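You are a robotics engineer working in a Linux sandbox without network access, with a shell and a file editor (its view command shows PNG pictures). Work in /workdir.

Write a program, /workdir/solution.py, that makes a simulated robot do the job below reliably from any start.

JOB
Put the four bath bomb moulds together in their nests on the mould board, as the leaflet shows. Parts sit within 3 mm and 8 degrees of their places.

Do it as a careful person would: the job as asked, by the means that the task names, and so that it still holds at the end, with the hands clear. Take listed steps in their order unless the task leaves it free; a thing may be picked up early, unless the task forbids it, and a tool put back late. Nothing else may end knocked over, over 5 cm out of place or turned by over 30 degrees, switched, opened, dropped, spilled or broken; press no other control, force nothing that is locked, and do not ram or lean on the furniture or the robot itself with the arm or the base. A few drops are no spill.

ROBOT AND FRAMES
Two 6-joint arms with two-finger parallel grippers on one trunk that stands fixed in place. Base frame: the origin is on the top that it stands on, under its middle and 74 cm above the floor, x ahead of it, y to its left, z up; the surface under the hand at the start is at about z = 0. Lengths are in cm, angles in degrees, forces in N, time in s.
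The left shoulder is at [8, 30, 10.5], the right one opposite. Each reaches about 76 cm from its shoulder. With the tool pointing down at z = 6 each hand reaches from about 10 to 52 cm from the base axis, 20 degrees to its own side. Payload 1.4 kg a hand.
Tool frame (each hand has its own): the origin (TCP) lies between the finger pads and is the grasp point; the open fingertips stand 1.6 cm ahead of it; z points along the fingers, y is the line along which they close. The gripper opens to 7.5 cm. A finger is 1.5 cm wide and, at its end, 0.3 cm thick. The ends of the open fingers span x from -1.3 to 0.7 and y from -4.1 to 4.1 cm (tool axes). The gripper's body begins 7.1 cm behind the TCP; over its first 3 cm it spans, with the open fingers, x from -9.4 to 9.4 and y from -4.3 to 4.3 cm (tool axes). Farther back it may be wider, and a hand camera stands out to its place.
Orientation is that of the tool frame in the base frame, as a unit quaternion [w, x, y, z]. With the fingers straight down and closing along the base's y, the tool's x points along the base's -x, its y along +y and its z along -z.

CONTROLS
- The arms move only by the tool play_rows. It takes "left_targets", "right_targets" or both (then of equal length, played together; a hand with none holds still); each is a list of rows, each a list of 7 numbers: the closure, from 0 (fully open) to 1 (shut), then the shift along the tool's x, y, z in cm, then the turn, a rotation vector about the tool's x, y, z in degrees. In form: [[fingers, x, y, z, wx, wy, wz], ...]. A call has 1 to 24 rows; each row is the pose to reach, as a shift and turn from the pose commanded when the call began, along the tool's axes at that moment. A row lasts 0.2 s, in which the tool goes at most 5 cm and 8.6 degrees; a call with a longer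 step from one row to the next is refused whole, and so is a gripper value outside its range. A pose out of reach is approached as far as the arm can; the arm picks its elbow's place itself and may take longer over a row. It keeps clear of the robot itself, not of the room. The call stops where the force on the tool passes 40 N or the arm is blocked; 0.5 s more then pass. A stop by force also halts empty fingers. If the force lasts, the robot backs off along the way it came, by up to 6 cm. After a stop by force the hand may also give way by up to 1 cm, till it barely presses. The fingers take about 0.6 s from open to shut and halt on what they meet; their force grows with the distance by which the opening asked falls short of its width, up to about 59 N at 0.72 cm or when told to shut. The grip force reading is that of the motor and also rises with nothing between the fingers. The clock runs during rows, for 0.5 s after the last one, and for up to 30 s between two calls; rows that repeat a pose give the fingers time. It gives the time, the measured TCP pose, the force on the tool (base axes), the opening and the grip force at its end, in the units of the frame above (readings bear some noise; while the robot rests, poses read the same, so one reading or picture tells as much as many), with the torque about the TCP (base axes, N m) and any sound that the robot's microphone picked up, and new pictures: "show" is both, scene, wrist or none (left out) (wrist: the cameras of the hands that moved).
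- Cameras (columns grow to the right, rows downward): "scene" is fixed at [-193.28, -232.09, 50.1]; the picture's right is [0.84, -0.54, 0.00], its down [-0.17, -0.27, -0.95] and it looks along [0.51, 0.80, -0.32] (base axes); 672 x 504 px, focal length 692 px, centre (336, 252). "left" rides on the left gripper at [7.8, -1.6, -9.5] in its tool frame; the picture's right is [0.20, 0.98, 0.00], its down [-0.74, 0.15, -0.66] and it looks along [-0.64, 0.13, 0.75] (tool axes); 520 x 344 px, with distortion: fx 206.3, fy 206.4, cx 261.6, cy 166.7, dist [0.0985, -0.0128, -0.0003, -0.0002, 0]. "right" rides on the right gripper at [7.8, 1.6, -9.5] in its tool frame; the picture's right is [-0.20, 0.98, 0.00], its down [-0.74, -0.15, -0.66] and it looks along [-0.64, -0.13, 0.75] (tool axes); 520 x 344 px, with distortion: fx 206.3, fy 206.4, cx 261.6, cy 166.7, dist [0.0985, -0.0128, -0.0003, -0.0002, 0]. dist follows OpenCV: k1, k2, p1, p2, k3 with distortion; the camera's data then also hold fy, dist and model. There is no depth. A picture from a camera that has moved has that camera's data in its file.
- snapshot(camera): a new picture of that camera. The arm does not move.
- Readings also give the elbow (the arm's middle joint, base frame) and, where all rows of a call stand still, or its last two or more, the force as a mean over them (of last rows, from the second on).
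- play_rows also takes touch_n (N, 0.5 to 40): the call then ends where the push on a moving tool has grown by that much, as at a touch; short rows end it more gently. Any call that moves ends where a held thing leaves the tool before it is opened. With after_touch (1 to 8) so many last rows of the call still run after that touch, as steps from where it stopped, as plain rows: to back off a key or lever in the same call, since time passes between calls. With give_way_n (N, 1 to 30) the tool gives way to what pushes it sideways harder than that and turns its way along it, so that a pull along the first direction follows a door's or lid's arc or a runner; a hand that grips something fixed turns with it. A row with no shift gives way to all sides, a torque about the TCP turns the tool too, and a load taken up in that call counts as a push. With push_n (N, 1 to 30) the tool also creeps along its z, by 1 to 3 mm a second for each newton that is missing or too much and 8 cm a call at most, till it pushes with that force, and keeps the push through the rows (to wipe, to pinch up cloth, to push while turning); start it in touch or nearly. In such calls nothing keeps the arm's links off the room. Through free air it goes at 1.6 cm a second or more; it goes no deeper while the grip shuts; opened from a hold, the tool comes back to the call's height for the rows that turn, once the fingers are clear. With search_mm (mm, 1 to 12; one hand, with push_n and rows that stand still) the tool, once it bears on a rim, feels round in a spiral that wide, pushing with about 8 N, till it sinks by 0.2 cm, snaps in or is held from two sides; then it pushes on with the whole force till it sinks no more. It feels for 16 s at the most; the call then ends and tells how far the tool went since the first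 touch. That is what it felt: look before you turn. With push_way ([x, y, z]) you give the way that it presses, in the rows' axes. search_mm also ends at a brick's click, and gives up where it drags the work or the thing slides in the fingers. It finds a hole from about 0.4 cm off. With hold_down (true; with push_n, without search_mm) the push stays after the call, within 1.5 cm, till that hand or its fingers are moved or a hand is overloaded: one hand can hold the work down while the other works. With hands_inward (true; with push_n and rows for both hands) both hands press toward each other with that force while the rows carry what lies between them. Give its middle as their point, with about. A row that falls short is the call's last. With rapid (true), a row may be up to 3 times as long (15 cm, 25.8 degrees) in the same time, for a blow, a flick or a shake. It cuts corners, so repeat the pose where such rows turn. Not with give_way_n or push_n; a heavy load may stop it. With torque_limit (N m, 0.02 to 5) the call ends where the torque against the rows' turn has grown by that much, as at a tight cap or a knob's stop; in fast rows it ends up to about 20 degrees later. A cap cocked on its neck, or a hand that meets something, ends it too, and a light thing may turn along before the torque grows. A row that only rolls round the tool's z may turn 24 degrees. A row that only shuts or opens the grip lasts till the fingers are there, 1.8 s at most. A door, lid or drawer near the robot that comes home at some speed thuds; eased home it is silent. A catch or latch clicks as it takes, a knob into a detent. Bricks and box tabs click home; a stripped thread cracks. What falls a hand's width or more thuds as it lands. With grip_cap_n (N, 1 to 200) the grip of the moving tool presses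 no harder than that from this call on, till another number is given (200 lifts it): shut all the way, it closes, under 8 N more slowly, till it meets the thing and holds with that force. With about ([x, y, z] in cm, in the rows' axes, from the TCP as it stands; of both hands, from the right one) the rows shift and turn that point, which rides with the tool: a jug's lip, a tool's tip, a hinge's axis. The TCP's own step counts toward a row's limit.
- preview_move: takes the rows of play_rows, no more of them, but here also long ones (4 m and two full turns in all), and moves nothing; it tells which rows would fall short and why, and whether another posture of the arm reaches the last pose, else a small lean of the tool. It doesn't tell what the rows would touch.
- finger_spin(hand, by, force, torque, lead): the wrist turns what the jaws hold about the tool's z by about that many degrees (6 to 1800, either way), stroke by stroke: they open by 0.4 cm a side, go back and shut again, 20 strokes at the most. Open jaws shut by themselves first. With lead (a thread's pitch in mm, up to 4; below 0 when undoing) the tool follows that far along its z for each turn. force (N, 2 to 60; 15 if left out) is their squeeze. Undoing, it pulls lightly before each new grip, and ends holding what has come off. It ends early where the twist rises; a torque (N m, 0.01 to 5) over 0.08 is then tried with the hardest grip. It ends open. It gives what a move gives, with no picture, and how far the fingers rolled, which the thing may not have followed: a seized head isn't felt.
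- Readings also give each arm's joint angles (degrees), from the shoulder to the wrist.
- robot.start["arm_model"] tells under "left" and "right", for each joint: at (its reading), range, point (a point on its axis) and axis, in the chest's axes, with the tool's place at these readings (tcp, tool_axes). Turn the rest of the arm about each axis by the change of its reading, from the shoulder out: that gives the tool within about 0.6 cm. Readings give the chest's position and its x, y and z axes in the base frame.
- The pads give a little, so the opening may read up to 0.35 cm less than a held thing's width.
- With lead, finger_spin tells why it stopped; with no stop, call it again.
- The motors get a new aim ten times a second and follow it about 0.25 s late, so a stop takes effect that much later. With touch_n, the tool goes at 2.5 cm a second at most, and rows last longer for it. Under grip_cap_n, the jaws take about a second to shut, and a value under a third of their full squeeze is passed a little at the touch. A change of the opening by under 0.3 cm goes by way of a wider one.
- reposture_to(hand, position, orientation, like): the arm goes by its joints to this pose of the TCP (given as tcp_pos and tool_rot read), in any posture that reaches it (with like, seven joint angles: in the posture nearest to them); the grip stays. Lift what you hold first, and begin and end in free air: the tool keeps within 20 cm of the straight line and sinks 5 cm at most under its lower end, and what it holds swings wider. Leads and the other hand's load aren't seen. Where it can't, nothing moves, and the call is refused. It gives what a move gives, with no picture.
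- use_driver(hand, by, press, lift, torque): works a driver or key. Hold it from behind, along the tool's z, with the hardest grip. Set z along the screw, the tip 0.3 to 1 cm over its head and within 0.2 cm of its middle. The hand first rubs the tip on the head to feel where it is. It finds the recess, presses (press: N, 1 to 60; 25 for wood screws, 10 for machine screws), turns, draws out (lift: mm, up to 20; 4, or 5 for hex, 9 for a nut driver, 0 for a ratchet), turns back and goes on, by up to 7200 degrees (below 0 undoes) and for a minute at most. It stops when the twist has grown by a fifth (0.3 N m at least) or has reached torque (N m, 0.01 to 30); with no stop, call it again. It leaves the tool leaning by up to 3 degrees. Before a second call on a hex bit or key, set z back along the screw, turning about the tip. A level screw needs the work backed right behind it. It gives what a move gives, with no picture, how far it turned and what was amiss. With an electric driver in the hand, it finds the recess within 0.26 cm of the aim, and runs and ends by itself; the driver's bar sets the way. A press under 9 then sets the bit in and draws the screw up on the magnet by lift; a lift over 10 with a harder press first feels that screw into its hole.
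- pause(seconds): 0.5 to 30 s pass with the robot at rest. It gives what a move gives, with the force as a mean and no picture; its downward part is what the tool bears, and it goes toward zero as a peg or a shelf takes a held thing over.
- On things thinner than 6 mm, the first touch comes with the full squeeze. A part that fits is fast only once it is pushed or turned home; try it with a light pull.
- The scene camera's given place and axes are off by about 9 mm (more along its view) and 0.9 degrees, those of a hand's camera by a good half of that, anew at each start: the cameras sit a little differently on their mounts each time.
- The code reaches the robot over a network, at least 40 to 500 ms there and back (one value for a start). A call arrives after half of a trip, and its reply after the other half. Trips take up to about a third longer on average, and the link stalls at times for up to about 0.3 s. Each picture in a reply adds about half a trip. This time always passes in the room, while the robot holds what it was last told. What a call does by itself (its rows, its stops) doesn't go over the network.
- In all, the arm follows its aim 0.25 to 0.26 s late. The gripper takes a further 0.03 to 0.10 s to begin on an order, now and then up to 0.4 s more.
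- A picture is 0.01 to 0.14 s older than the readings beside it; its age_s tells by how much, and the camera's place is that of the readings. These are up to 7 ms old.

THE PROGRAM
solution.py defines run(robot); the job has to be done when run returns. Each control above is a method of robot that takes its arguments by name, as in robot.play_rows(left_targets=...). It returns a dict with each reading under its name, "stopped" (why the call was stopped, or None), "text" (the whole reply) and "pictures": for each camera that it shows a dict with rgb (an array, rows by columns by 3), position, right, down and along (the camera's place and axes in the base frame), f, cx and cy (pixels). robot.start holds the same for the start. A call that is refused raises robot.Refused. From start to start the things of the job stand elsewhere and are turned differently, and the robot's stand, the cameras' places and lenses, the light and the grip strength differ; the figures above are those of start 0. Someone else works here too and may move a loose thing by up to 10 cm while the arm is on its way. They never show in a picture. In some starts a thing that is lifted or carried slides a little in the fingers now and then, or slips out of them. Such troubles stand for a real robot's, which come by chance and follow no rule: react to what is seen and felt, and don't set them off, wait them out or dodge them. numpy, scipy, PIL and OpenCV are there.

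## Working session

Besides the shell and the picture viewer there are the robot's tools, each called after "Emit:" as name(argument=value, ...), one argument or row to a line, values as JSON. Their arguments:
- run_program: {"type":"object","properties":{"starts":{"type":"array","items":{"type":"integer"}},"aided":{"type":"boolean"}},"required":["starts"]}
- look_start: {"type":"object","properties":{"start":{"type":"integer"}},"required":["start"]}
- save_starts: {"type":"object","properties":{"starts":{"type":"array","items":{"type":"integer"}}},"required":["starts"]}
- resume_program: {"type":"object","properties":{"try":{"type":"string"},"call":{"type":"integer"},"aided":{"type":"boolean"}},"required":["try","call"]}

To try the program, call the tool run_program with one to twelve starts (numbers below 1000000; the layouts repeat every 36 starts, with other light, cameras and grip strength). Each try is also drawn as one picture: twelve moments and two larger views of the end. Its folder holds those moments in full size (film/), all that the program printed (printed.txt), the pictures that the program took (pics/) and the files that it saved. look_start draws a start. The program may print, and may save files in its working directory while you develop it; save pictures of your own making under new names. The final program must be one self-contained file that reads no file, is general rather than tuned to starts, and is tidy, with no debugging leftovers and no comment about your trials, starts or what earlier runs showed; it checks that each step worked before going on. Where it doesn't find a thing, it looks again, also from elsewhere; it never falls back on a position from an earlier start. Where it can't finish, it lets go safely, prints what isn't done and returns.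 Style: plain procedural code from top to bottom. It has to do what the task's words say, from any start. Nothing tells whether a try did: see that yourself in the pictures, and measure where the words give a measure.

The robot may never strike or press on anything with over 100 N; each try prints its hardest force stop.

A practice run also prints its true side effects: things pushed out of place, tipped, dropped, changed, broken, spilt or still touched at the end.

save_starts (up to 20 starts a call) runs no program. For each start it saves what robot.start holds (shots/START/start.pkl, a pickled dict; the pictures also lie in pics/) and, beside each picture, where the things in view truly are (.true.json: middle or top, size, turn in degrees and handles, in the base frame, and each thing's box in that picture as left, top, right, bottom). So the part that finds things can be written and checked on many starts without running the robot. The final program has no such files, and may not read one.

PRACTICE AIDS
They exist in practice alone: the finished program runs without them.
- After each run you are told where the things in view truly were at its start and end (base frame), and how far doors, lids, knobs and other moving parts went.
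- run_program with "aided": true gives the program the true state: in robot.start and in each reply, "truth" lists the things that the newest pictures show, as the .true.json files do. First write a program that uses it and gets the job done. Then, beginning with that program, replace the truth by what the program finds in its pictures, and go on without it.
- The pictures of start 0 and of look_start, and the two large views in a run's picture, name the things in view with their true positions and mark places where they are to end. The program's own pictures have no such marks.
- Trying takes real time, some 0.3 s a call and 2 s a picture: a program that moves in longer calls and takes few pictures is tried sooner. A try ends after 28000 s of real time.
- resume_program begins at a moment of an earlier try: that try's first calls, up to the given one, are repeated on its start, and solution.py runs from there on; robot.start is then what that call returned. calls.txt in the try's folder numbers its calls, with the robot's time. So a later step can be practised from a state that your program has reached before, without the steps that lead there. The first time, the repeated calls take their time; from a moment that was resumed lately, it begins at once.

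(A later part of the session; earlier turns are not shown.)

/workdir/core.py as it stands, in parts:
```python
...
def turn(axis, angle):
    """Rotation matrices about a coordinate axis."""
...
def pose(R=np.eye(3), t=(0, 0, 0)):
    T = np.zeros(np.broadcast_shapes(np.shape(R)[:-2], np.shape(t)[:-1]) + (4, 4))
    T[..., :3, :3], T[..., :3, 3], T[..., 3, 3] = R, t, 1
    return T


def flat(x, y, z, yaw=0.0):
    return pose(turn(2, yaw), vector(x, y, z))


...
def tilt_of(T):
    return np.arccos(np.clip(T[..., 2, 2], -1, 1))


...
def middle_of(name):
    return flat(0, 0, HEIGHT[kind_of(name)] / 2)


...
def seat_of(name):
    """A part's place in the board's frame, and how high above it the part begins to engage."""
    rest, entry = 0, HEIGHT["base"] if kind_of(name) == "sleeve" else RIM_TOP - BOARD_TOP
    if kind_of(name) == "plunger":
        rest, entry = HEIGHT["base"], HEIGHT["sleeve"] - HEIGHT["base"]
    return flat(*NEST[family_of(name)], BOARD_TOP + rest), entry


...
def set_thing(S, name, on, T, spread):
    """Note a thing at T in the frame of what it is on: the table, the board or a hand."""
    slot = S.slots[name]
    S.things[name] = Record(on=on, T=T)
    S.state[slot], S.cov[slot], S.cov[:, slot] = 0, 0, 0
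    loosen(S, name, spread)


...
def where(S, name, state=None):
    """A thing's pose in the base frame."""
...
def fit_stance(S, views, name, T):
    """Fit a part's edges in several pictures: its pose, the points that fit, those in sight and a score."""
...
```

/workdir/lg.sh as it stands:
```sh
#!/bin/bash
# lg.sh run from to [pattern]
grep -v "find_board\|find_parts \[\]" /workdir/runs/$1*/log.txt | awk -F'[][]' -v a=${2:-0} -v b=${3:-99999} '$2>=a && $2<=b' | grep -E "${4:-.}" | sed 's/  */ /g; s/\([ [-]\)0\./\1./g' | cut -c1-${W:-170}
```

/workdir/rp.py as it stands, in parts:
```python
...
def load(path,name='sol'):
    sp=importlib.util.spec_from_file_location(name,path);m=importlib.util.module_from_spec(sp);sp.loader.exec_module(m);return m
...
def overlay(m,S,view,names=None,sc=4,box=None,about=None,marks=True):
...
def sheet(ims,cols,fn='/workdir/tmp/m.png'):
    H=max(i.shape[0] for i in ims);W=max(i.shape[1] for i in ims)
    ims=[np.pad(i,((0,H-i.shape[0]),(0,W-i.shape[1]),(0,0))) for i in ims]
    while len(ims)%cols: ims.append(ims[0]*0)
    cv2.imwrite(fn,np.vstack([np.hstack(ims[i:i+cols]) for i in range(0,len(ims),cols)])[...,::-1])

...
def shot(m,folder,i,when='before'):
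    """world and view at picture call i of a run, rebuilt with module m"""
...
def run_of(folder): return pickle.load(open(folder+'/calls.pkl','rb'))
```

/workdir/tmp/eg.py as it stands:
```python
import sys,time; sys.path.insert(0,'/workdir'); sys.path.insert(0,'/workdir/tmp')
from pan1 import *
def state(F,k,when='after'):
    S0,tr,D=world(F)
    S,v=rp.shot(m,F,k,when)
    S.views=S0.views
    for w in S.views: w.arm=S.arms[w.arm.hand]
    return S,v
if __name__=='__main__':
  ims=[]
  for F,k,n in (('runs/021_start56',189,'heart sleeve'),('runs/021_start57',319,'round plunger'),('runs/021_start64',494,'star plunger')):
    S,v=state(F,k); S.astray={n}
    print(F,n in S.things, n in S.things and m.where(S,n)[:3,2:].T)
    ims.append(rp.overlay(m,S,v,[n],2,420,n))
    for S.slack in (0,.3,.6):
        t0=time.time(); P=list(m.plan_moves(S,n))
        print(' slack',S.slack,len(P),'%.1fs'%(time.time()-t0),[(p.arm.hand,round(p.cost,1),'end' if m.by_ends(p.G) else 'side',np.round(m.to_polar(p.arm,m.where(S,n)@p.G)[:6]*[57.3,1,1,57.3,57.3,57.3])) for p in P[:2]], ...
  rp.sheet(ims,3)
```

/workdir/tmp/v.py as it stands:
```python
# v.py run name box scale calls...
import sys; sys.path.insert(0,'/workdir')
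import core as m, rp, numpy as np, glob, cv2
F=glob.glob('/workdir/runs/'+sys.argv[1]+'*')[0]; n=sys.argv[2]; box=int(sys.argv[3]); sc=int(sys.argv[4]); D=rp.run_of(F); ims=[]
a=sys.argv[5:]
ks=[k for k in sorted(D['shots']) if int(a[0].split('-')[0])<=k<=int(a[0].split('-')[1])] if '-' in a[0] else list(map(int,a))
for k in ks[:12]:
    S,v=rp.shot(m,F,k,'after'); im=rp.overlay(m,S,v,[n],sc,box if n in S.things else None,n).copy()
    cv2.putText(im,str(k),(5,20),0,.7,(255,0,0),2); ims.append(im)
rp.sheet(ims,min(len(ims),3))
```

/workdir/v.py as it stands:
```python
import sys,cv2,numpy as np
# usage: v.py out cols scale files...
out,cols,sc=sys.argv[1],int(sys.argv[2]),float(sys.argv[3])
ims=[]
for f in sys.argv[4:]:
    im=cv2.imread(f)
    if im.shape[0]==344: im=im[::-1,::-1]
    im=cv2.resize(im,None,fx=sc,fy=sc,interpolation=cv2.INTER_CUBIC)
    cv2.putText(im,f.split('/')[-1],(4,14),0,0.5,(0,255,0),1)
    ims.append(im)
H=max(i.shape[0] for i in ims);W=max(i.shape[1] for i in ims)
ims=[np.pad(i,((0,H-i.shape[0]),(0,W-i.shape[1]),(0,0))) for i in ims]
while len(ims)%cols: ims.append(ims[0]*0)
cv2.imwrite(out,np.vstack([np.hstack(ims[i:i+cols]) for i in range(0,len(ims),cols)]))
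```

```bash
cd /workdir; export OMP_NUM_THREADS=1 OPENBLAS_NUM_THREADS=1; python3 chk.py runs/026_start70 | cut -c1-200 | head -50;  python3 chk.py runs/026_start66 runs/026_start69 | cut -c1-200 | grep -v TROUBLE
```

```text
runs/026_start70 Fmax (15.3, 248) | stab 0.12/0.0/1 heab 0.04/0.0/2 stas 0.05/0.0/1 heas 0.06/0.0/2 hexc 0.05/0.0/0 rouc 0.05/0.0/0 hexp 0.10/0.0/0 roup 0.09/0.0/-0 stap 0.03/0.0/1 heap 0.06/0.0/2
   [37] SEARCH
   [81] MOVED heart mould base [17.2, -37.6, .7] -97.0 -> [12.2, -35.0, .7] -107.0 0
   LOW [83] find_parts [('heab', array([ 12.01, -34.67, .11]), 'err [-.19 .33 .11 -.42]')] s0 heab 77/84 | s29 heab 77/2
   [109] PLAN heart base right cost 10.78 slack .3 polar [-38.43 8.38 2.32 66.24 -27.7 9.05] theta 29 direct False
   [119] MOVED heart mould base [12.2, -35.0, .7] -107.0 -> [11.6, -35.2, .8] -108.0 2
   [123] RELEASE 2.3666537207313465 (array([ 16.05, -59.67, .72]), 21, array([-72.6 , 30.94, 2.81, -1.61, -8.65, 7.35]))
   [146] PRACTICE DROP heart base [ 36.65 -34.77 3.48]
   [149] TROUBLE Trouble('practice drop') 7 ['assemble', 'advance', 'insert', 'carry', 'creep', 'play']
   [157] IN SEAT heart base s7 heab 47/93 | s3 heab 65/75
   [157] NOT SEATED heart base rel [-.1 -.03 .28 1.59 1.34]
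   [224] PRACTICE DROP heart sleeve [ 36.71 -35.52 3.82]
   [227] TROUBLE Trouble('practice drop') 7 ['assemble', 'advance', 'insert', 'carry', 'creep', 'play']
   [230] TROUBLE Trouble('the heart sleeve does not show in the fingers') 7 ['assemble', 'advance', 'insert', 'hover', 'see_work', 'see_load']
   [233] TROUBLE Trouble('the heart sleeve does not show in the fingers') 7 ['assemble', 'advance', 'insert', 'hover', 'see_work', 'see_load']
   [234] RELEASE .23151203647786361 (array([ 14.5 , -59.42, .1 ]), 0, array([-72.93, 30.45, 3.71, 1.9 , 13.08, .55]))
   [235] MOVED star mould base [36.9, -44.0, 1.9] -91.0 -> [36.8, -43.6, 2.9] -85.0 28
   [235] MOVED star mould sleeve [36.8, -43.9, 3.4] -19.0 -> [35.9, -46.3, 4.4] -16.0 69
   [236] TROUBLE Trouble('the place for the heart sleeve is taken') 3 ['assemble', 'advance', 'put_away']
   [237] RELEASE .23235555462157798 (array([ 16. , -68.42, .1 ]), 0, array([-74.69, 39.51, 3.71, 3.66, 13.08, .55]))
   [239] TROUBLE Trouble('the place for the heart sleeve is taken') 3 ['assemble', 'advance', 'put_away']
   [240] RELEASE .23990948352926558 (array([ 26.5 , -57.92, .1 ]), 0, array([-52.93, 34.37, 3.71, 11.91, 13.08, .55]))
   [242] TROUBLE Trouble('the place for the heart sleeve is taken') 3 ['assemble', 'advance', 'put_away']
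   [243] RELEASE .295420488250505 (array([ 28. , -68.42, .1 ]), 0, array([-59.51, 44.22, 3.71, -11.52, 13.08, .55]))
   LOW [255] find_parts [('heas', array([ 28.61, -68.11, .37]), 'err [-.29 -.01 -.03 .94]')] s9 heas 79/20 | s1 heas 128/89 | s2 heas 128/60
   [300] PRACTICE DROP hexagon cup [ 28.19 -44.04 4.75]
   [303] TROUBLE Trouble('practice drop') 7 ['assemble', 'advance', 'insert', 'carry', 'creep', 'play']
   [318] STANCE True 4 4 17 92/468 t8 92/459 t8 92/459 t8 ('board', array([ 27.27, -44.1 , 4.01]), array([.15, .05, .99]), 9) truth {'centre': [27.6, -44.3, 3.8], 'yaw': -108.0, 'tilt': 9}
   [318] NOT SEATED hexagon cup rel [ .41 -1.33 .62 8.82 -17.54]
   [410] PRACTICE DROP round plunger [ 28.61 -35.31 6.8 ]
   [413] TROUBLE Trouble('practice drop') 7 ['assemble', 'advance', 'insert', 'carry', 'creep', 'play']
   [418] IN SEAT round plunger s0 rouc 58/89 | s4 roup 72/84
   [436] TROUBLE Lost('star sleeve') 5 ['assemble', 'advance', 'insert', 'hover', 'check_holder']
   [437] RELEASE .017876164455819295 (array([ 31. , -17.42, .1 ]), 0, array([ 26.69, 27.73, 5.91, -10.42, 7.26, 1.03]))
   [456] STANCE True 4 4 17 89/411 t69 88/411 t69 88/411 t69 ('board', array([ 35.76, -46.3 , 4.3 ]), array([-.26, -.9 , .35]), 70) truth {'centre': [35.9, -46.3, 4.4], 'yaw': -16.0, 'tilt': 69
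   [456] NOT SEATED star sleeve rel [ .33 -.19 2.32 69.78 28.17]
   [459] PLAN star sleeve right cost 5.29 slack 0 polar [-28.57 33.9 5.18 -77.43 -14.71 -.26] theta 55 direct False
   [466] MOVED star mould base [36.9, -43.5, 2.7] -86.0 -> [37.0, -43.6, 5.1] -86.0 26
   [467] RELEASE 1.1741432062126311 (array([ 30.69, -68.09, .62]), 12, array([-57.12, 45.17, 3.16, 10.05, 43.1 , .6 ]))
   [468] MOVED star mould base [37.0, -43.6, 5.1] -86.0 -> [31.3, -67.8, 5.9] -28.0 30
   [470] MOVED star mould base [31.3, -67.8, 5.9] -27.0 -> [31.0, -67.9, 1.1] -30.0 0
   [489] TROUBLE Lost('star base') 5 ['assemble', 'advance', 'insert', 'hover', 'check_holder']
   [490] RELEASE .2817281860870451 (array([ 32.5 , -60.92, .1 ]), 0, array([-49.44, 40.18, 3.75, 1.86, 13.74, .35]))
   [507] STANCE False 4 0 17 34/329 t31 32/322 t24 32/327 t38 False truth {'centre': [31.3, -68.1, 1.1], 'yaw': -30.0, 'tilt': 0}
   [507] SEARCH
   [629] SEARCH
   guard 23 pushes 28
runs/026_start66 Fmax (10.0, 402) | stab 0.12/0.0/0 heab 0.08/0.0/0 stas 0.09/0.0/0 heas 0.08/0.0/-1 hexc 0.08/0.0/-0 rouc 0.07/0.0/0 hexp 0.08/0.0/0 roup 0.04/0.0/-0 stap 0.17/0.0/0 heap 0.08/0.0/0
   moved sleeve pan [32.4, 19.5, 0.6] [33.5, 19.3, 0.6]
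   [58] PRACTICE DROP star base [38.91 -7.92 4.16]
   [66] IN SEAT star base s2 stab 69/81
   [170] PRACTICE DROP hexagon cup [30.97 -7.89 3.99]
   [178] IN SEAT hexagon cup s15 hexc 72/81
   [178] NOT SEATED hexagon cup rel [ .13 -.04 .33 4.73 6.14]
   [203] MOVED round mould cup [51.0, 26.6, 2.2] -168.0 -> [55.0, 22.0, 2.2] -173.0 0
   LOW [205] find_parts [('rouc', array([55.33, 23.62, -.13]), 'err [ .33 1.62 -.13 -. ]')] s5 rouc 90/70 | s494 rouc 90/6
   [207] PLAN round cup left cost 3.75 slack 0 polar [ -7.4 49.46 3.75 25.36 13.68 -12.32] theta 18 direct True
   [220] PRACTICE DROP round cup [30.63 1.08 3.71]
   [231] IN SEAT round cup s6 rouc 41/75 | s0 rouc 76/80
   [342] PRACTICE DROP heart plunger [38.61 .9 7.7 ]
   [356] STANCE False 4 0 17 29/469 t23 25/434 t32 27/477 t20 False truth {'centre': [31.2, 5.7, 2.3], 'yaw': 80.0, 'tilt': 90}
   [356] SEARCH
   [368] STANCE True 4 4 0 75/427 t88 71/427 t88 58/419 t92 ('table', array([32.09, 6.48, 2.39]), array([ .98, -.19, .02]), 89) truth {'centre': [31.2, 5.7, 2.3], 'yaw': 80.0, 'tilt': 90}
   [373] PLAN heart plunger left cost 15.44 slack 0 polar [-42.11 32.99 4.83 -59.11 23.65 1.24] theta 90 direct False
   [381] RELEASE 10.349827302110883 (array([30.87, 19.3 , 1.96]), 90, array([-22.28, 26.21, 4.63, 53.54, -. , .04]))
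   [392] PLAN heart plunger left cost 3.68 slack 0 polar [-16.06 23.09 2.54 -43.82 35. .5 ] theta 55 direct False
   [394] PLAN heart plunger left cost 5.78 slack 0 polar [-15.25 23.28 1.87 -47.36 42.9 7.04] theta 55 direct False
   [403] MOVED sleeve pan [33.0, 19.2, .6] -90.0 -> [33.5, 19.3, .6] -91.0 0
   [406] RELEASE .9822625767018065 (array([19.54, 9.78, .44]), 12, array([-57.35, 24.16, 5.59, 63.87, -34.79, -12.27]))
   LOW [409] load heart plunger w 2.50 s3 heap 75/81 | s5 heap 76/47
   [440] SEARCH
   guard 0 pushes 24
runs/026_start69 Fmax (5.7, 388) | stab 0.02/0.0/1 heab 0.08/0.0/0 stas 0.04/0.0/1 heas 0.03/0.0/0 hexc 0.12/0.0/-0 rouc 0.04/0.0/0 hexp 0.12/0.0/-0 roup 0.04/0.0/0 stap 0.07/0.0/1 heap 0.03/0.0/-1
   [88] PRACTICE DROP heart base [37.85 15.69 4.15]
   [96] IN SEAT heart base s4 heab 62/75
   [108] PRACTICE DROP star sleeve [38.28 7.29 5.6 ]
   [116] IN SEAT star sleeve s0 stab 62/91 | s9 stas 111/80
   [116] NOT SEATED star sleeve rel [-.09 -.08 .18 4.93 .62]
   [146] MOVED heart mould sleeve [18.4, 11.2, 2.2] -151.0 -> [11.7, 14.9, 2.2] -142.0 0
   [148] obs NONE err [ 7.03 -3.56 -.02 -9.03] s0 heas 111/2 | s0 heas 113/3
   [149] SEARCH
   [165] STANCE True 4 4 0 86/460 t0 85/460 t0 85/459 t0 ('table', array([11.84, 14.74, 2.03]), array([-.01, -.01, 1. ]), 1) truth {'centre': [11.7, 14.9, 2.2], 'yaw': -142.0, 'tilt': 0}
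   [304] PRACTICE DROP round plunger [29.79 15.45 9.16]
   [318] STANCE True 4 2 17 51/523 t75 28/465 t7 29/492 t32 ('board', array([31.27, 15.84, 6.51]), array([.95, .16, .25]), 75) truth {'centre': [31.1, 15.6, 6.4], 'yaw': -72.0, 'tilt': 76}
   [318] NOT SEATED round plunger rel [ .25 -1.02 3.2 75.17 -2.84]
   [320] PLAN round plunger left cost 3.97 slack 0 polar [-27.12 30.34 7.69 35.94 -2.23 -3. ] theta 73 direct False
   [329] RELEASE 1.4776982603714985 (array([36.03, 28.72, .95]), 21, array([-2.32, 30.98, 5.73, 3.45, 50.21, -1.05]))
   [379] PRACTICE DROP star plunger [37.42 7.31 8.67]
   [395] STANCE True 4 4 17 79/504 t11 77/502 t11 77/506 t11 ('board', array([38.35, 6.84, 7.46]), array([ .17, -.12, .98]), 12) truth {'centre': [38.1, 6.3, 7.4], 'yaw': -161.0, 'tilt': 12}
   [395] NOT SEATED star plunger rel [-.04 -.22 2.22 11.64 -.55]
   [449] SEARCH
   guard 0 pushes 24
```

```bash
cd /workdir; export OMP_NUM_THREADS=1 OPENBLAS_NUM_THREADS=1; W=220 ./lg.sh 026_start70 220 256;  python3 - <<'EOF'
import pickle,numpy as np,core as m
np.set_printoptions(precision=2,suppress=True,linewidth=200)
D=pickle.load(open('runs/026_start70/calls.pkl','rb'))
for i in range(222,237):
    n,k,r=D['calls'][i]
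    print(i+1,n,r.get('right_tcp_pos'),r.get('right_grip_width'),r.get('right_contact_force'),[(t['centre'],t['yaw'],t.get('tilt')) for t in r.get('truth') or [] if t['name']=='heart mould sleeve'])
EOF
rm -f tmp/m.png; python3 tmp/v.py 026_start70 'heart sleeve' 330 1 223 230 233
```

```text
[220] load heart sleeve w 4.84 s1 heas 80/90 | s3 heas 80/90
[223] obs err [ .06 .18 -.1 -1.08] rel [ .3 -.12 5.4 .19 -.08] s3 board 247/97 stas 50/92 heab 52/80 heas 80/81
[224] PRACTICE DROP heart sleeve [ 36.71 -35.52 3.82]
[227] TROUBLE Trouble('practice drop') 7 ['assemble', 'advance', 'insert', 'carry', 'creep', 'play']
[230] obs err [1.22 .64 3.45 .09] rel [.06 .02 5.35 .11 .09] s2 board 248/91 stas 59/81 heab 51/31 heas 72/9 | s3 board 252/91 stas 60/86 heab 52/76 heas 71/12 | s2 board 251/91 stas 59/84 heab 51/70
[230] TROUBLE Trouble('the heart sleeve does not show in the fingers') 7 ['assemble', 'advance', 'insert', 'hover', 'see_work', 'see_load']
[233] obs err [1.26 .59 3.45 .04] rel [ .01 -.03 5.35 .12 .04] s1 board 251/92 stas 59/83 heab 51/66 heas 72/13 | s1 board 250/92 stas 59/83 heab 51/68 heas 72/12 | s0 board 250/92 stas 59/83 heab 51/68
[233] TROUBLE Trouble('the heart sleeve does not show in the fingers') 7 ['assemble', 'advance', 'insert', 'hover', 'see_work', 'see_load']
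[234] RELEASE .23151203647786361 (array([ 14.5 , -59.42, .1 ]), 0, array([-72.93, 30.45, 3.71, 1.9 , 13.08, .55]))
[235] MOVED star mould base [36.9, -44.0, 1.9] -91.0 -> [36.8, -43.6, 2.9] -85.0 28
[235] MOVED star mould sleeve [36.8, -43.9, 3.4] -19.0 -> [35.9, -46.3, 4.4] -16.0 69
[236] TROUBLE Trouble('the place for the heart sleeve is taken') 3 ['assemble', 'advance', 'put_away']
[237] RELEASE .23235555462157798 (array([ 16. , -68.42, .1 ]), 0, array([-74.69, 39.51, 3.71, 3.66, 13.08, .55]))
[239] TROUBLE Trouble('the place for the heart sleeve is taken') 3 ['assemble', 'advance', 'put_away']
[240] RELEASE .23990948352926558 (array([ 26.5 , -57.92, .1 ]), 0, array([-52.93, 34.37, 3.71, 11.91, 13.08, .55]))
[242] TROUBLE Trouble('the place for the heart sleeve is taken') 3 ['assemble', 'advance', 'put_away']
[243] RELEASE .295420488250505 (array([ 28. , -68.42, .1 ]), 0, array([-59.51, 44.22, 3.71, -11.52, 13.08, .55]))
[247] carry h 1.45 miss [.16 .12 1.37] F [-2.4, 2.9, 7.6] 
[249] carry h 1.29 miss [ .13 -.22 2.42] F [-.6, 1.8, 12.9] push
[254] PLAN heart sleeve right cost .23 slack 0 polar [-59.43 44. 3.91 -11.58 14. -. ] theta 14 direct True
[255] find_parts [('heas', array([ 28.61, -68.11, .37]), 'err [-.29 -.01 -.03 .94]')] s9 heas 79/20 | s1 heas 128/89 | s2 heas 128/60
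[255] find_parts ['hexc'] 
[256] PLAN heart sleeve right cost .37 slack 0 polar [-59.28 43.69 4.24 41.99 14.02 -. ] theta 14 direct True
223 play_rows [36.67, -35.19, 10.22] 4.84 [-0.5, -0.6, -0.2] [([36.5, -35.7, 8.9], -90.0, 0)]
224 play_rows [36.87, -35.07, 7.43] 6.34 [0.9, -0.9, 0.0] [([36.1, -34.9, 4.1], -93.0, 26)]
225 play_rows [36.78, -35.06, 7.18] 7.51 [0.6, 0.2, 0.6] [([36.1, -34.9, 4.1], -93.0, 26)]
226 play_rows [36.76, -35.06, 7.18] 3.13 [-0.8, -0.6, -0.3] [([36.2, -34.4, 4.1], -91.0, 37)]
227 play_rows [36.76, -35.06, 7.18] 3.13 [-1.1, -1.4, -0.3] [([36.2, -34.4, 4.1], -91.0, 37)]
228 play_rows [36.76, -35.06, 7.18] 3.13 [-0.9, -0.3, -0.2] [([36.2, -34.4, 4.1], -91.0, 37)]
229 play_rows [36.75, -34.96, 10.09] 3.13 [2.3, -0.7, 0.1] [([36.1, -34.2, 7.0], -90.0, 36)]
230 play_rows [36.83, -34.95, 10.17] 3.13 [0.4, 0.9, 0.0] [([36.2, -34.3, 7.1], -91.0, 37)]
231 play_rows [36.83, -34.95, 10.17] 3.13 [0.2, 0.1, 0.0] [([36.2, -34.2, 7.1], -91.0, 37)]
232 play_rows [36.79, -34.91, 10.16] 3.13 [1.0, 0.0, 0.7] [([36.2, -34.2, 7.1], -91.0, 36)]
233 play_rows [36.79, -34.9, 10.16] 3.13 [-0.2, -0.2, 0.4] [([36.2, -34.2, 7.1], -91.0, 36)]
234 play_rows [36.79, -34.9, 10.15] 3.13 [0.4, 0.0, 0.5] [([36.2, -34.2, 7.1], -91.0, 36)]
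235 play_rows [14.91, -59.38, 10.89] 3.11 [0.6, 0.4, -0.2] [([15.2, -58.2, 7.6], -119.0, 36)]
236 play_rows [14.92, -59.37, 10.89] 3.11 [-0.3, -0.3, -0.3] [([15.2, -58.2, 7.6], -119.0, 36)]
237 play_rows [14.91, -59.37, 10.89] 3.11 [0.4, 0.4, -0.4] [([15.2, -58.2, 7.6], -119.0, 36)]
```

View /workdir/tmp/m.png

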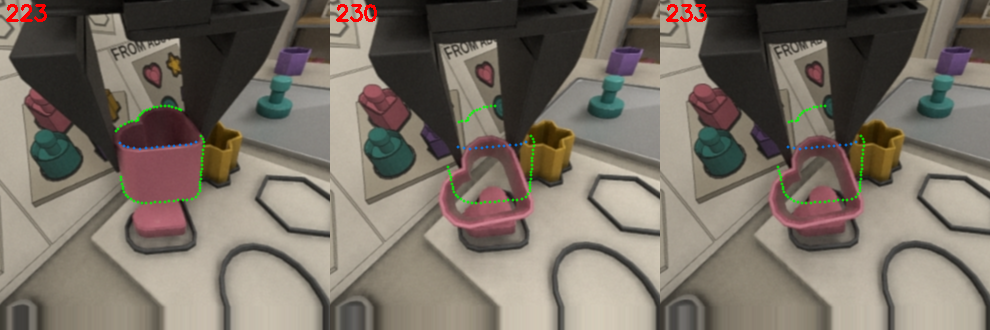

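```bash
cd /workdir; cat tmp/ck.py; cat rp.py; W=200 ./lg.sh 026_start73 619 682
```

```text
from eg import *
import time
F='/workdir/runs/023_start57'; n='round plunger'
S,_=rp.shot(m,F,191); S.lost={n}
vs=[]
for k in (191,195,197,199):
    _,v=rp.shot(m,F,k); v.arm=S.arms[v.arm.hand]; vs.append(v)
spot=m.apply(m.where(S,'board'),[(*m.NEST['round'],7)])[0]
blobs=[m.find_stray(S,v,n,spot) for v in vs]; print([b and (b.at,round(b.area)) for b in blobs])
t0=time.time()
for label,c in (('cocked',m.cocked_poses(S,n)),('blob',[T for o,T in m.match_stances([b for b in blobs if b],n)[:18] if o>.6])):
    fits=sorted([m.fit_stance(S,vs,n,T) for T in c],key=lambda f:-f[3])
    print(label,len(c),[((f[0]@m.middle_of(n))[:3,3],round(np.degrees(m.tilt_of(f[0]))),round(f[1]/f[2],2),f[2]) for f in fits[:4]],time.time()-t0)
print(m.find_stance(S,n,vs,[b for b in blobs if b],m.cocked_poses(S,n)))
if n in S.things:
    rp.sheet([rp.overlay(m,S,v,[n],3,300,n) for v in vs],4)
    S.lost=set(); print([(p.arm.hand,round(p.cost,1),p.direct) for p in list(m.plan_moves(S,n))[:3]])
T=max([m.fit_stance(S,vs,n,T) for T in m.cocked_poses(S,n)],key=lambda f:f[3])[0]
m.set_thing(S,n,'table',T,(.1,.1,1,1))
rp.sheet([rp.overlay(m,S,v,[n],4,380,n) for v in vs],4)
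# replay a recorded run offline; keeps snapshots of the world at every picture
import pickle,sys,copy,importlib.util,cv2,numpy as np,os,io
def load(path,name='sol'):
    sp=importlib.util.spec_from_file_location(name,path);m=importlib.util.module_from_spec(sp);sp.loader.exec_module(m);return m
class End(BaseException): pass
class Fake:
    class Refused(Exception): pass
    def __init__(s,D,stop): s.D=D;s.start=D['start'];s.i=0;s.stop=stop
    def __getattr__(s,name):
        def call(**k):
            if s.i>=min(len(s.D['calls']),s.stop): raise End
            n,kk,r=s.D['calls'][s.i]
            if n!=name or set(k)!=set(kk):
                print('diverged at',s.i+1)
                if 'show' in k:
                    while 'show' not in s.D['calls'][s.i][1]: s.i+=1
                else: s.i-=1
            n,kk,r=s.D['calls'][s.i];s.i+=1
            if isinstance(r,str): raise s.Refused(r)
            r=dict(r);r['pictures']={c:dict(p,rgb=cv2.imdecode(p['rgb'],1)) for c,p in r['pictures'].items()}
            return r
        return call
def snap(S):
    T=copy.copy(S);T.robot=None;T.arms={h:copy.copy(a) for h,a in S.arms.items()};T.things=dict(S.things);T.state=S.state.copy();T.cov=S.cov.copy();T.done=list(S.done);T.views=list(S.views);T.failed=list(S.failed);return T
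def replay(folder,stop=10**9,src=None,keep=None):
    m=load(src or folder+'/solution.py');D=pickle.load(open(folder+'/calls.pkl','rb'));F=Fake(D,stop);shots={};cur=[]
    m.DEV.log=io.StringIO();look=m.look;play=m.play
    def close():
        if cur: cur.pop().after=snap(m.DEV.S)
    def pl(*a,**k):
        close();return play(*a,**k)
    def lk(S,arm):
        v=look(S,arm)
        if keep is None or F.i in keep:
            r=m.Record(before=snap(S),view=copy.copy(v),truth=dict(m.DEV.truth),fresh=set(m.DEV.fresh));r.view.arm=r.before.arms[arm.hand];shots[F.i]=r;cur.append(r)
        return v
    m.look=lk;m.play=pl
    try: m._run(m.Proxy(F))
    except End: pass
    except Exception as e: print('ended',repr(e))
    close();return m,shots
def overlay(m,S,view,names=None,sc=4,box=None,about=None,marks=True):
    im=cv2.resize(view.rgb,None,fx=sc,fy=sc,interpolation=cv2.INTER_CUBIC);view=copy.copy(view);view.arm=S.arms[view.arm.hand]
    for n in names or S.things:
        if n not in S.things or not marks: continue
        e=m.visible_edges(S,view,n,S.state);o=e.outline
        for u,b in zip(m.pixels(view.arm.lens,m.apply(m.in_camera(S,view,n),e.points)),o):
            cv2.circle(im,tuple(int(round(x)) for x in (u+.5)*sc-.5),1,(0,255,0) if b else (0,128,255),-1)
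    if box:
        c=m.pixels(view.arm.lens,m.apply(m.in_camera(S,view,about),[(0,0,1.5)]))[0]*sc
        im=cv2.getRectSubPix(im,(box,box),(float(int(c[0])),float(int(c[1]))))
    return np.ascontiguousarray(im[::-1,::-1])
def sheet(ims,cols,fn='/workdir/tmp/m.png'):
    H=max(i.shape[0] for i in ims);W=max(i.shape[1] for i in ims)
    ims=[np.pad(i,((0,H-i.shape[0]),(0,W-i.shape[1]),(0,0))) for i in ims]
    while len(ims)%cols: ims.append(ims[0]*0)
    cv2.imwrite(fn,np.vstack([np.hstack(ims[i:i+cols]) for i in range(0,len(ims),cols)])[...,::-1])

_R={}
def shot(m,folder,i,when='before'):
    """world and view at picture call i of a run, rebuilt with module m"""
    if folder not in _R:
        _R.clear();D=pickle.load(open(folder+'/calls.pkl','rb'));_R[folder]=D,m.new_world(m.Record(start=D['start']))
    D,S0=_R[folder];sh=D['shots'][i];d=sh[when];S=snap(S0)
    S.things={n:m.Record(**t) for n,t in d['things'].items()};S.state=d['state'].copy();S.cov=d['cov'].copy();S.done=list(d['done']);S.leaflet=d['leaflet']
    S.pans=list(d.get('pans') or ([] if S.leaflet is None else [S.leaflet@m.flat(*at,0) for at in m.PAN_PLACES]));S.astray=set(d.get('astray',()));S.lost=set(d.get('lost',()));S.failed=list(d.get('failed',()))
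    for h,a in S.arms.items(): vars(a).update(d['arms'][h])
    p=D['calls'][i-1][2]['pictures'][sh['hand']];v=m.make_view(S.arms[sh['hand']],dict(p,rgb=cv2.imdecode(p['rgb'],1)));v.truth=sh['truth'];v.by=sh['by']
    return S,v
def run_of(folder): return pickle.load(open(folder+'/calls.pkl','rb'))
[619] TROUBLE Trouble('practice drop') 7 ['assemble', 'advance', 'insert', 'carry', 'creep', 'play']
[623] stray [ 26.95 -24.05 7.17] reach 20 area 7 whole .66
[625] stray [ 27.37 -23.47 7.17] reach 20 area 3 whole .42
[627] stray [ 26.81 -24.96 7.17] reach 25 area 6 whole .35
[629] STANCE False 4 3 17 48/481 t67 44/482 t69 33/468 t29 False truth {'centre': [28.8, -24.9, 7.0], 'yaw': -108.0, 'tilt': 65}
[629] SEARCH
[631] stray [ 37.82 -30.98 2. ] reach 39 area 6 whole .61
[635] stray [ 32.58 -18.1 2. ] reach 30 area 15 whole .64
[637] stray [ 28.93 -20.48 2. ] reach 20 area 12 whole .54
[640] stray [ 21.61 -30.64 2. ] reach 35 area 9 whole .52
[642] stray [ 34.46 -35.26 2. ] reach 37 area 18 whole .64
[645] stray [ 21.33 -24.59 2. ] reach 29 area 10 whole .52
[648] stray [ 39.8 -27.53 2. ] reach 34 area 7 whole .58
[650] stray [ 33.76 -39.44 2. ] reach 43 area 12 whole .51
[652] stray [ 33.73 -39.27 2. ] reach 43 area 12 whole .53
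[654] stray [ 29.25 -22.19 2. ] reach 29 area 8 whole .65
[656] stray [ 27.3 -22.84 2. ] reach 21 area 12 whole .44
[658] stray [ 34.47 -35.19 2. ] reach 37 area 18 whole .64
[660] stray [ 21.5 -30.81 2. ] reach 35 area 8 whole .54
[663] stray [ 33.36 -16.88 2. ] reach 35 area 15 whole .62
[665] stray [ 28.72 -22.58 2. ] reach 24 area 3 whole .46
[668] STANCE True 3 3 0 68/323 t64 52/314 t66 52/312 t64 ('board', array([ 28.47, -25.17, 7.02]), array([-.86, .26, .43]), 64) truth {'centre': [28.8, -24.9, 7.0], 'yaw': -108.0, 'tilt': 65}
[668] NOT SEATED heart plunger rel [ -.2 1.16 3.09 64.54 123.84]
[670] PLAN heart plunger right cost 2.99 slack 0 polar [ 15.01 21.26 8.45 -37.77 19.13 7.28] theta 45 direct False
[671] obs err [ -1.11 2.2 1.79 109.84] rel [ -.2 1.16 3.09 64.54 123.84] s66 board 81/98 hexp 77/74 stas 80/83 rouc 37/91 stap 75/80 heas 42/64 hexc 41/90 roup 65/92 heap 129/43 | s49 board 80/100 hex
[671] TROUBLE Lost('heart plunger') 4 ['assemble', 'advance', 'pick', 'see_part']
[674] stray [ 26.39 -23.91 7.17] reach 19 area 4 whole .69
[676] stray [ 27.83 -24.32 7.17] reach 20 area 5 whole .51
[678] stray [ 26.24 -24.95 7.17] reach 21 area 4 whole .48
[680] stray [ 26.69 -24.21 7.17] reach 24 area 6 whole .78
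[680] STANCE False 4 4 17 34/504 t27 31/517 t34 31/529 t37 False truth {'centre': [28.8, -24.9, 7.0], 'yaw': -108.0, 'tilt': 65}
[680] SEARCH
[682] stray [ 37.56 -30.77 2. ] reach 39 area 7 whole .62
```

```bash
cd /workdir/tmp; export OMP_NUM_THREADS=1 OPENBLAS_NUM_THREADS=1; cat eg.py; cat > ck2.py <<'EOF'
from eg import *
import time
def poses(S,name,tilts):
    seat, entry = m.seat_of(name)
    return [m.where(S, "board") @ seat @ m.flat(0, 0, entry + 0.8 - min(tilt,.75), heading) @ m.pose(m.turn(1, tilt))
            @ m.flat(0, 0, -0.8, -heading) for tilt, count in tilts
            for heading in np.arange(count) * 2 * np.pi / count]
ims=[]
for F,n,last in (('026_start73','heart plunger',629),('026_start73','heart plunger',680),('026_start73','heart plunger',755),('026_start69','round plunger',318)):
    F='/workdir/runs/'+F; D=rp.run_of(F); ks=[k for k in sorted(D['shots']) if k<=last][-4:]
    S,_=rp.shot(m,F,ks[0]); S.lost={n}
    vs=[]
    for k in ks:
        _,v=rp.shot(m,F,k); v.arm=S.arms[v.arm.hand]; vs.append(v)
    t0=time.time()
    for tilts in (((m.rad(50),12),),((m.rad(70),12),)):
        fits=sorted([m.fit_stance(S,vs,n,T) for T in poses(S,n,tilts)],key=lambda f:-f[3])
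        print(last,[((f[0]@m.middle_of(n))[:3,3],round(np.degrees(m.tilt_of(f[0]))),round(f[1]/f[2],2),f[2]) for f in fits[:3]],round(time.time()-t0))
    T=fits[0][0]
    for _ in range(2):
        f=m.fit_stance(S,vs,n,T); T=f[0]; print('   again',round(np.degrees(m.tilt_of(f[0]))),round(f[1]/f[2],2))
    m.set_thing(S,n,'table',T,(.1,.1,1,1))
    if last in (680,318): ims+=[rp.overlay(m,S,v,[n],3,260,n) for v in vs]
rp.sheet(ims,4)
EOF
rm -f m.png; python3 ck2.py
```

```text
import sys,time; sys.path.insert(0,'/workdir'); sys.path.insert(0,'/workdir/tmp')
from pan1 import *
def state(F,k,when='after'):
    S0,tr,D=world(F)
    S,v=rp.shot(m,F,k,when)
    S.views=S0.views
    for w in S.views: w.arm=S.arms[w.arm.hand]
    return S,v
if __name__=='__main__':
  ims=[]
  for F,k,n in (('runs/021_start56',189,'heart sleeve'),('runs/021_start57',319,'round plunger'),('runs/021_start64',494,'star plunger')):
    S,v=state(F,k); S.astray={n}
    print(F,n in S.things, n in S.things and m.where(S,n)[:3,2:].T)
    ims.append(rp.overlay(m,S,v,[n],2,420,n))
    for S.slack in (0,.3,.6):
        t0=time.time(); P=list(m.plan_moves(S,n))
        print(' slack',S.slack,len(P),'%.1fs'%(time.time()-t0),[(p.arm.hand,round(p.cost,1),'end' if m.by_ends(p.G) else 'side',np.round(m.to_polar(p.arm,m.where(S,n)@p.G)[:6]*[57.3,1,1,57.3,57.3,57.3])) for p in P[:2]], sum(m.by_ends(p.G) for p in P))
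  rp.sheet(ims,3)
629 [(array([ 28.22, -24.9 ,   6.89]), 63, np.float64(0.54), 497), (array([ 28.02, -24.74,   7.38]), 57, np.float64(0.35), 485), (array([ 30.4 , -24.65,   7.69]), 47, np.float64(0.29), 482)] 4
629 [(array([ 28.2 , -24.93,   6.84]), 65, np.float64(0.71), 492), (array([ 28.32, -24.82,   6.89]), 68, np.float64(0.46), 499), (array([ 28.27, -24.27,   7.44]), 55, np.float64(0.3), 477)] 9
   again 65 0.7
   again 65 0.71
680 [(array([ 28.13, -25.24,   6.64]), 64, np.float64(0.81), 556), (array([ 28.14, -25.2 ,   6.64]), 64, np.float64(0.8), 543), (array([ 28.78, -25.96,   7.11]), 43, np.float64(0.35), 493)] 4
680 [(array([ 28.13, -25.24,   6.65]), 64, np.float64(0.8), 560), (array([ 28.14, -25.56,   6.64]), 67, np.float64(0.37), 535), (array([ 30.61, -24.67,   5.73]), 86, np.float64(0.28), 421)] 9
   again 64 0.79
   again 64 0.8
755 [(array([ 28.1 , -25.07,   6.65]), 64, np.float64(0.84), 529), (array([ 28.1 , -25.06,   6.65]), 64, np.float64(0.82), 524), (array([ 28.67, -26.2 ,   7.3 ]), 43, np.float64(0.36), 469)] 4
755 [(array([ 28.1 , -25.07,   6.65]), 64, np.float64(0.84), 528), (array([ 28.12, -25.06,   6.65]), 64, np.float64(0.8), 521), (array([ 30.6 , -24.92,   5.98]), 83, np.float64(0.28), 421)] 8
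   again 64 0.84
   again 64 0.83
318 [(array([31.35, 15.85,  6.49]), 75, np.float64(0.5), 522), (array([28.98, 14.39,  6.95]), 50, np.float64(0.26), 398), (array([29.42, 14.32,  6.98]), 47, np.float64(0.27), 455)] 4
318 [(array([31.31, 15.8 ,  6.52]), 75, np.float64(0.52), 519), (array([31.37, 15.88,  6.41]), 76, np.float64(0.44), 524), (array([28.06, 14.42,  6.79]), 67, np.float64(0.23), 446)] 8
   again 76 0.51
   again 75 0.51
```

View /workdir/tmp/m.png

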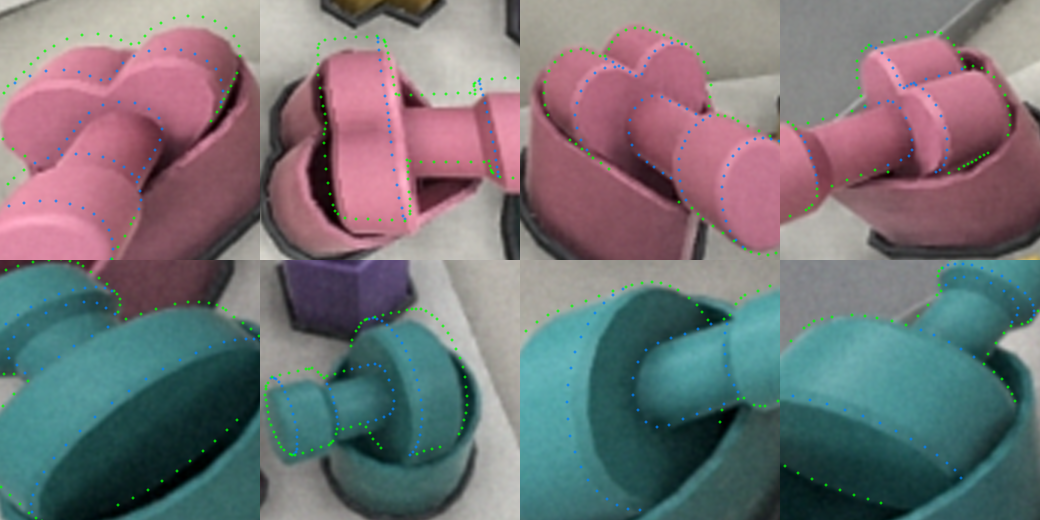

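```bash
cd /workdir; export OMP_NUM_THREADS=1 OPENBLAS_NUM_THREADS=1; python3 - <<'EOF'
import pickle,numpy as np,core as m
np.set_printoptions(precision=2,suppress=True,linewidth=200)
for F,c in (('016_start17',141),('019_start46',148),('021_start59',292),('025_start56',69)):
    D=pickle.load(open('runs/%s/calls.pkl'%F,'rb'))
    for i in range(c-2,c+3):
        n,k,r=D['calls'][i]
        h='left' if 'left_targets' in k else 'right'
        if n=='play_rows': print(F,i+1,round(7.5*(1-k[h+'_targets'][0][0]),2),r.get(h+'_tcp_pos'),r.get(h+'_grip_width'),r.get(h+'_contact_force'))
    print([l[:90] for l in open('runs/%s/log.txt'%F) if any(l.startswith('[%d]'%j) for j in range(c-2,c+4))][:2])
EOF
```

```text
016_start17 140 7.23 [30.77, -51.54, 8.77] 7.26 [-0.5, 1.1, -0.6]
016_start17 141 7.5 [30.77, -51.55, 8.78] 7.26 [-0.2, 1.5, -0.3]
016_start17 142 7.5 [32.6, -38.9, 17.81] 7.26 [-0.4, -0.4, -0.4]
016_start17 143 7.5 [32.6, -38.9, 17.81] 7.26 [-1.2, 0.3, -0.4]
016_start17 144 7.5 [29.99, -48.8, 9.07] 7.26 [0.8, -0.1, 0.3]
['[139] PLAN heart sleeve right cost 0.38 slack 0 polar [-41.13  32.28   4.05  75.08  14.   ', '[140] find_parts [] \n']
019_start46 147 7.05 [28.47, -2.39, 9.25] 7.03 [-0.3, -0.3, -0.1]
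019_start46 148 7.23 [28.47, -2.39, 9.25] 7.03 [0.8, -0.6, 0.4]
019_start46 149 7.23 [28.47, -2.38, 9.25] 7.03 [-0.2, -0.1, -0.3]
019_start46 150 7.23 [28.9, -2.44, 7.61] 7.03 [-0.2, -0.3, 0.9]
019_start46 151 7.23 [28.9, -2.44, 7.61] 7.03 [-0.4, -0.3, 1.6]
['[148] PLAN heart sleeve right cost 0.48 slack 0 polar [ 48.26  34.83   3.93 -37.26  21.   ', "[149] find_parts [('heas', array([29.47, -3.35,  0.18]), 'err [-1.13 -0.45 -0.22 -0.49]')]"]
021_start59 291 7.2 [33.98, 30.48, 8.81] 7.17 [-0.5, -0.8, -0.3]
021_start59 292 7.33 [33.98, 30.48, 8.81] 7.17 [0.1, -0.8, 0.2]
021_start59 293 7.33 [33.98, 30.48, 8.82] 7.17 [0.0, -0.3, 0.1]
021_start59 294 7.33 [34.49, 30.5, 7.2] 7.17 [-1.7, -0.8, -0.8]
021_start59 295 7.33 [34.48, 30.51, 7.18] 7.17 [-0.9, 0.0, -0.2]
['[292] PLAN hexagon cup left cost 0.08 slack 0 polar [-0.84 27.76  3.91  0.84 14.    0.  ] ', "[293] find_parts [('hexc', array([34.37, 29.65,  0.16]), 'err [-0.83 -0.95 -0.24 -2.49]')]"]
025_start56 68 7.05 [13.84, -53.54, 8.77] 7.06 [-0.6, -1.5, 0.6]
025_start56 69 7.23 [13.83, -53.54, 8.77] 7.06 [-0.7, -0.5, 0.1]
025_start56 70 7.23 [13.83, -53.53, 8.77] 7.06 [0.5, 0.0, -0.5]
025_start56 71 7.23 [13.6, -54.22, 7.0] 7.06 [-0.4, -0.3, 0.2]
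025_start56 72 7.23 [13.6, -54.22, 7.0] 7.06 [0.6, -0.4, 0.0]
['[69] PLAN heart sleeve right cost 0.35 slack 0 polar [-71.63  24.92   3.91  -7.38  14.    ', "[70] find_parts [('heas', array([ 14.29, -54.31,   0.09]), 'err [  -0.31   -0.31    0.09 -"]
```

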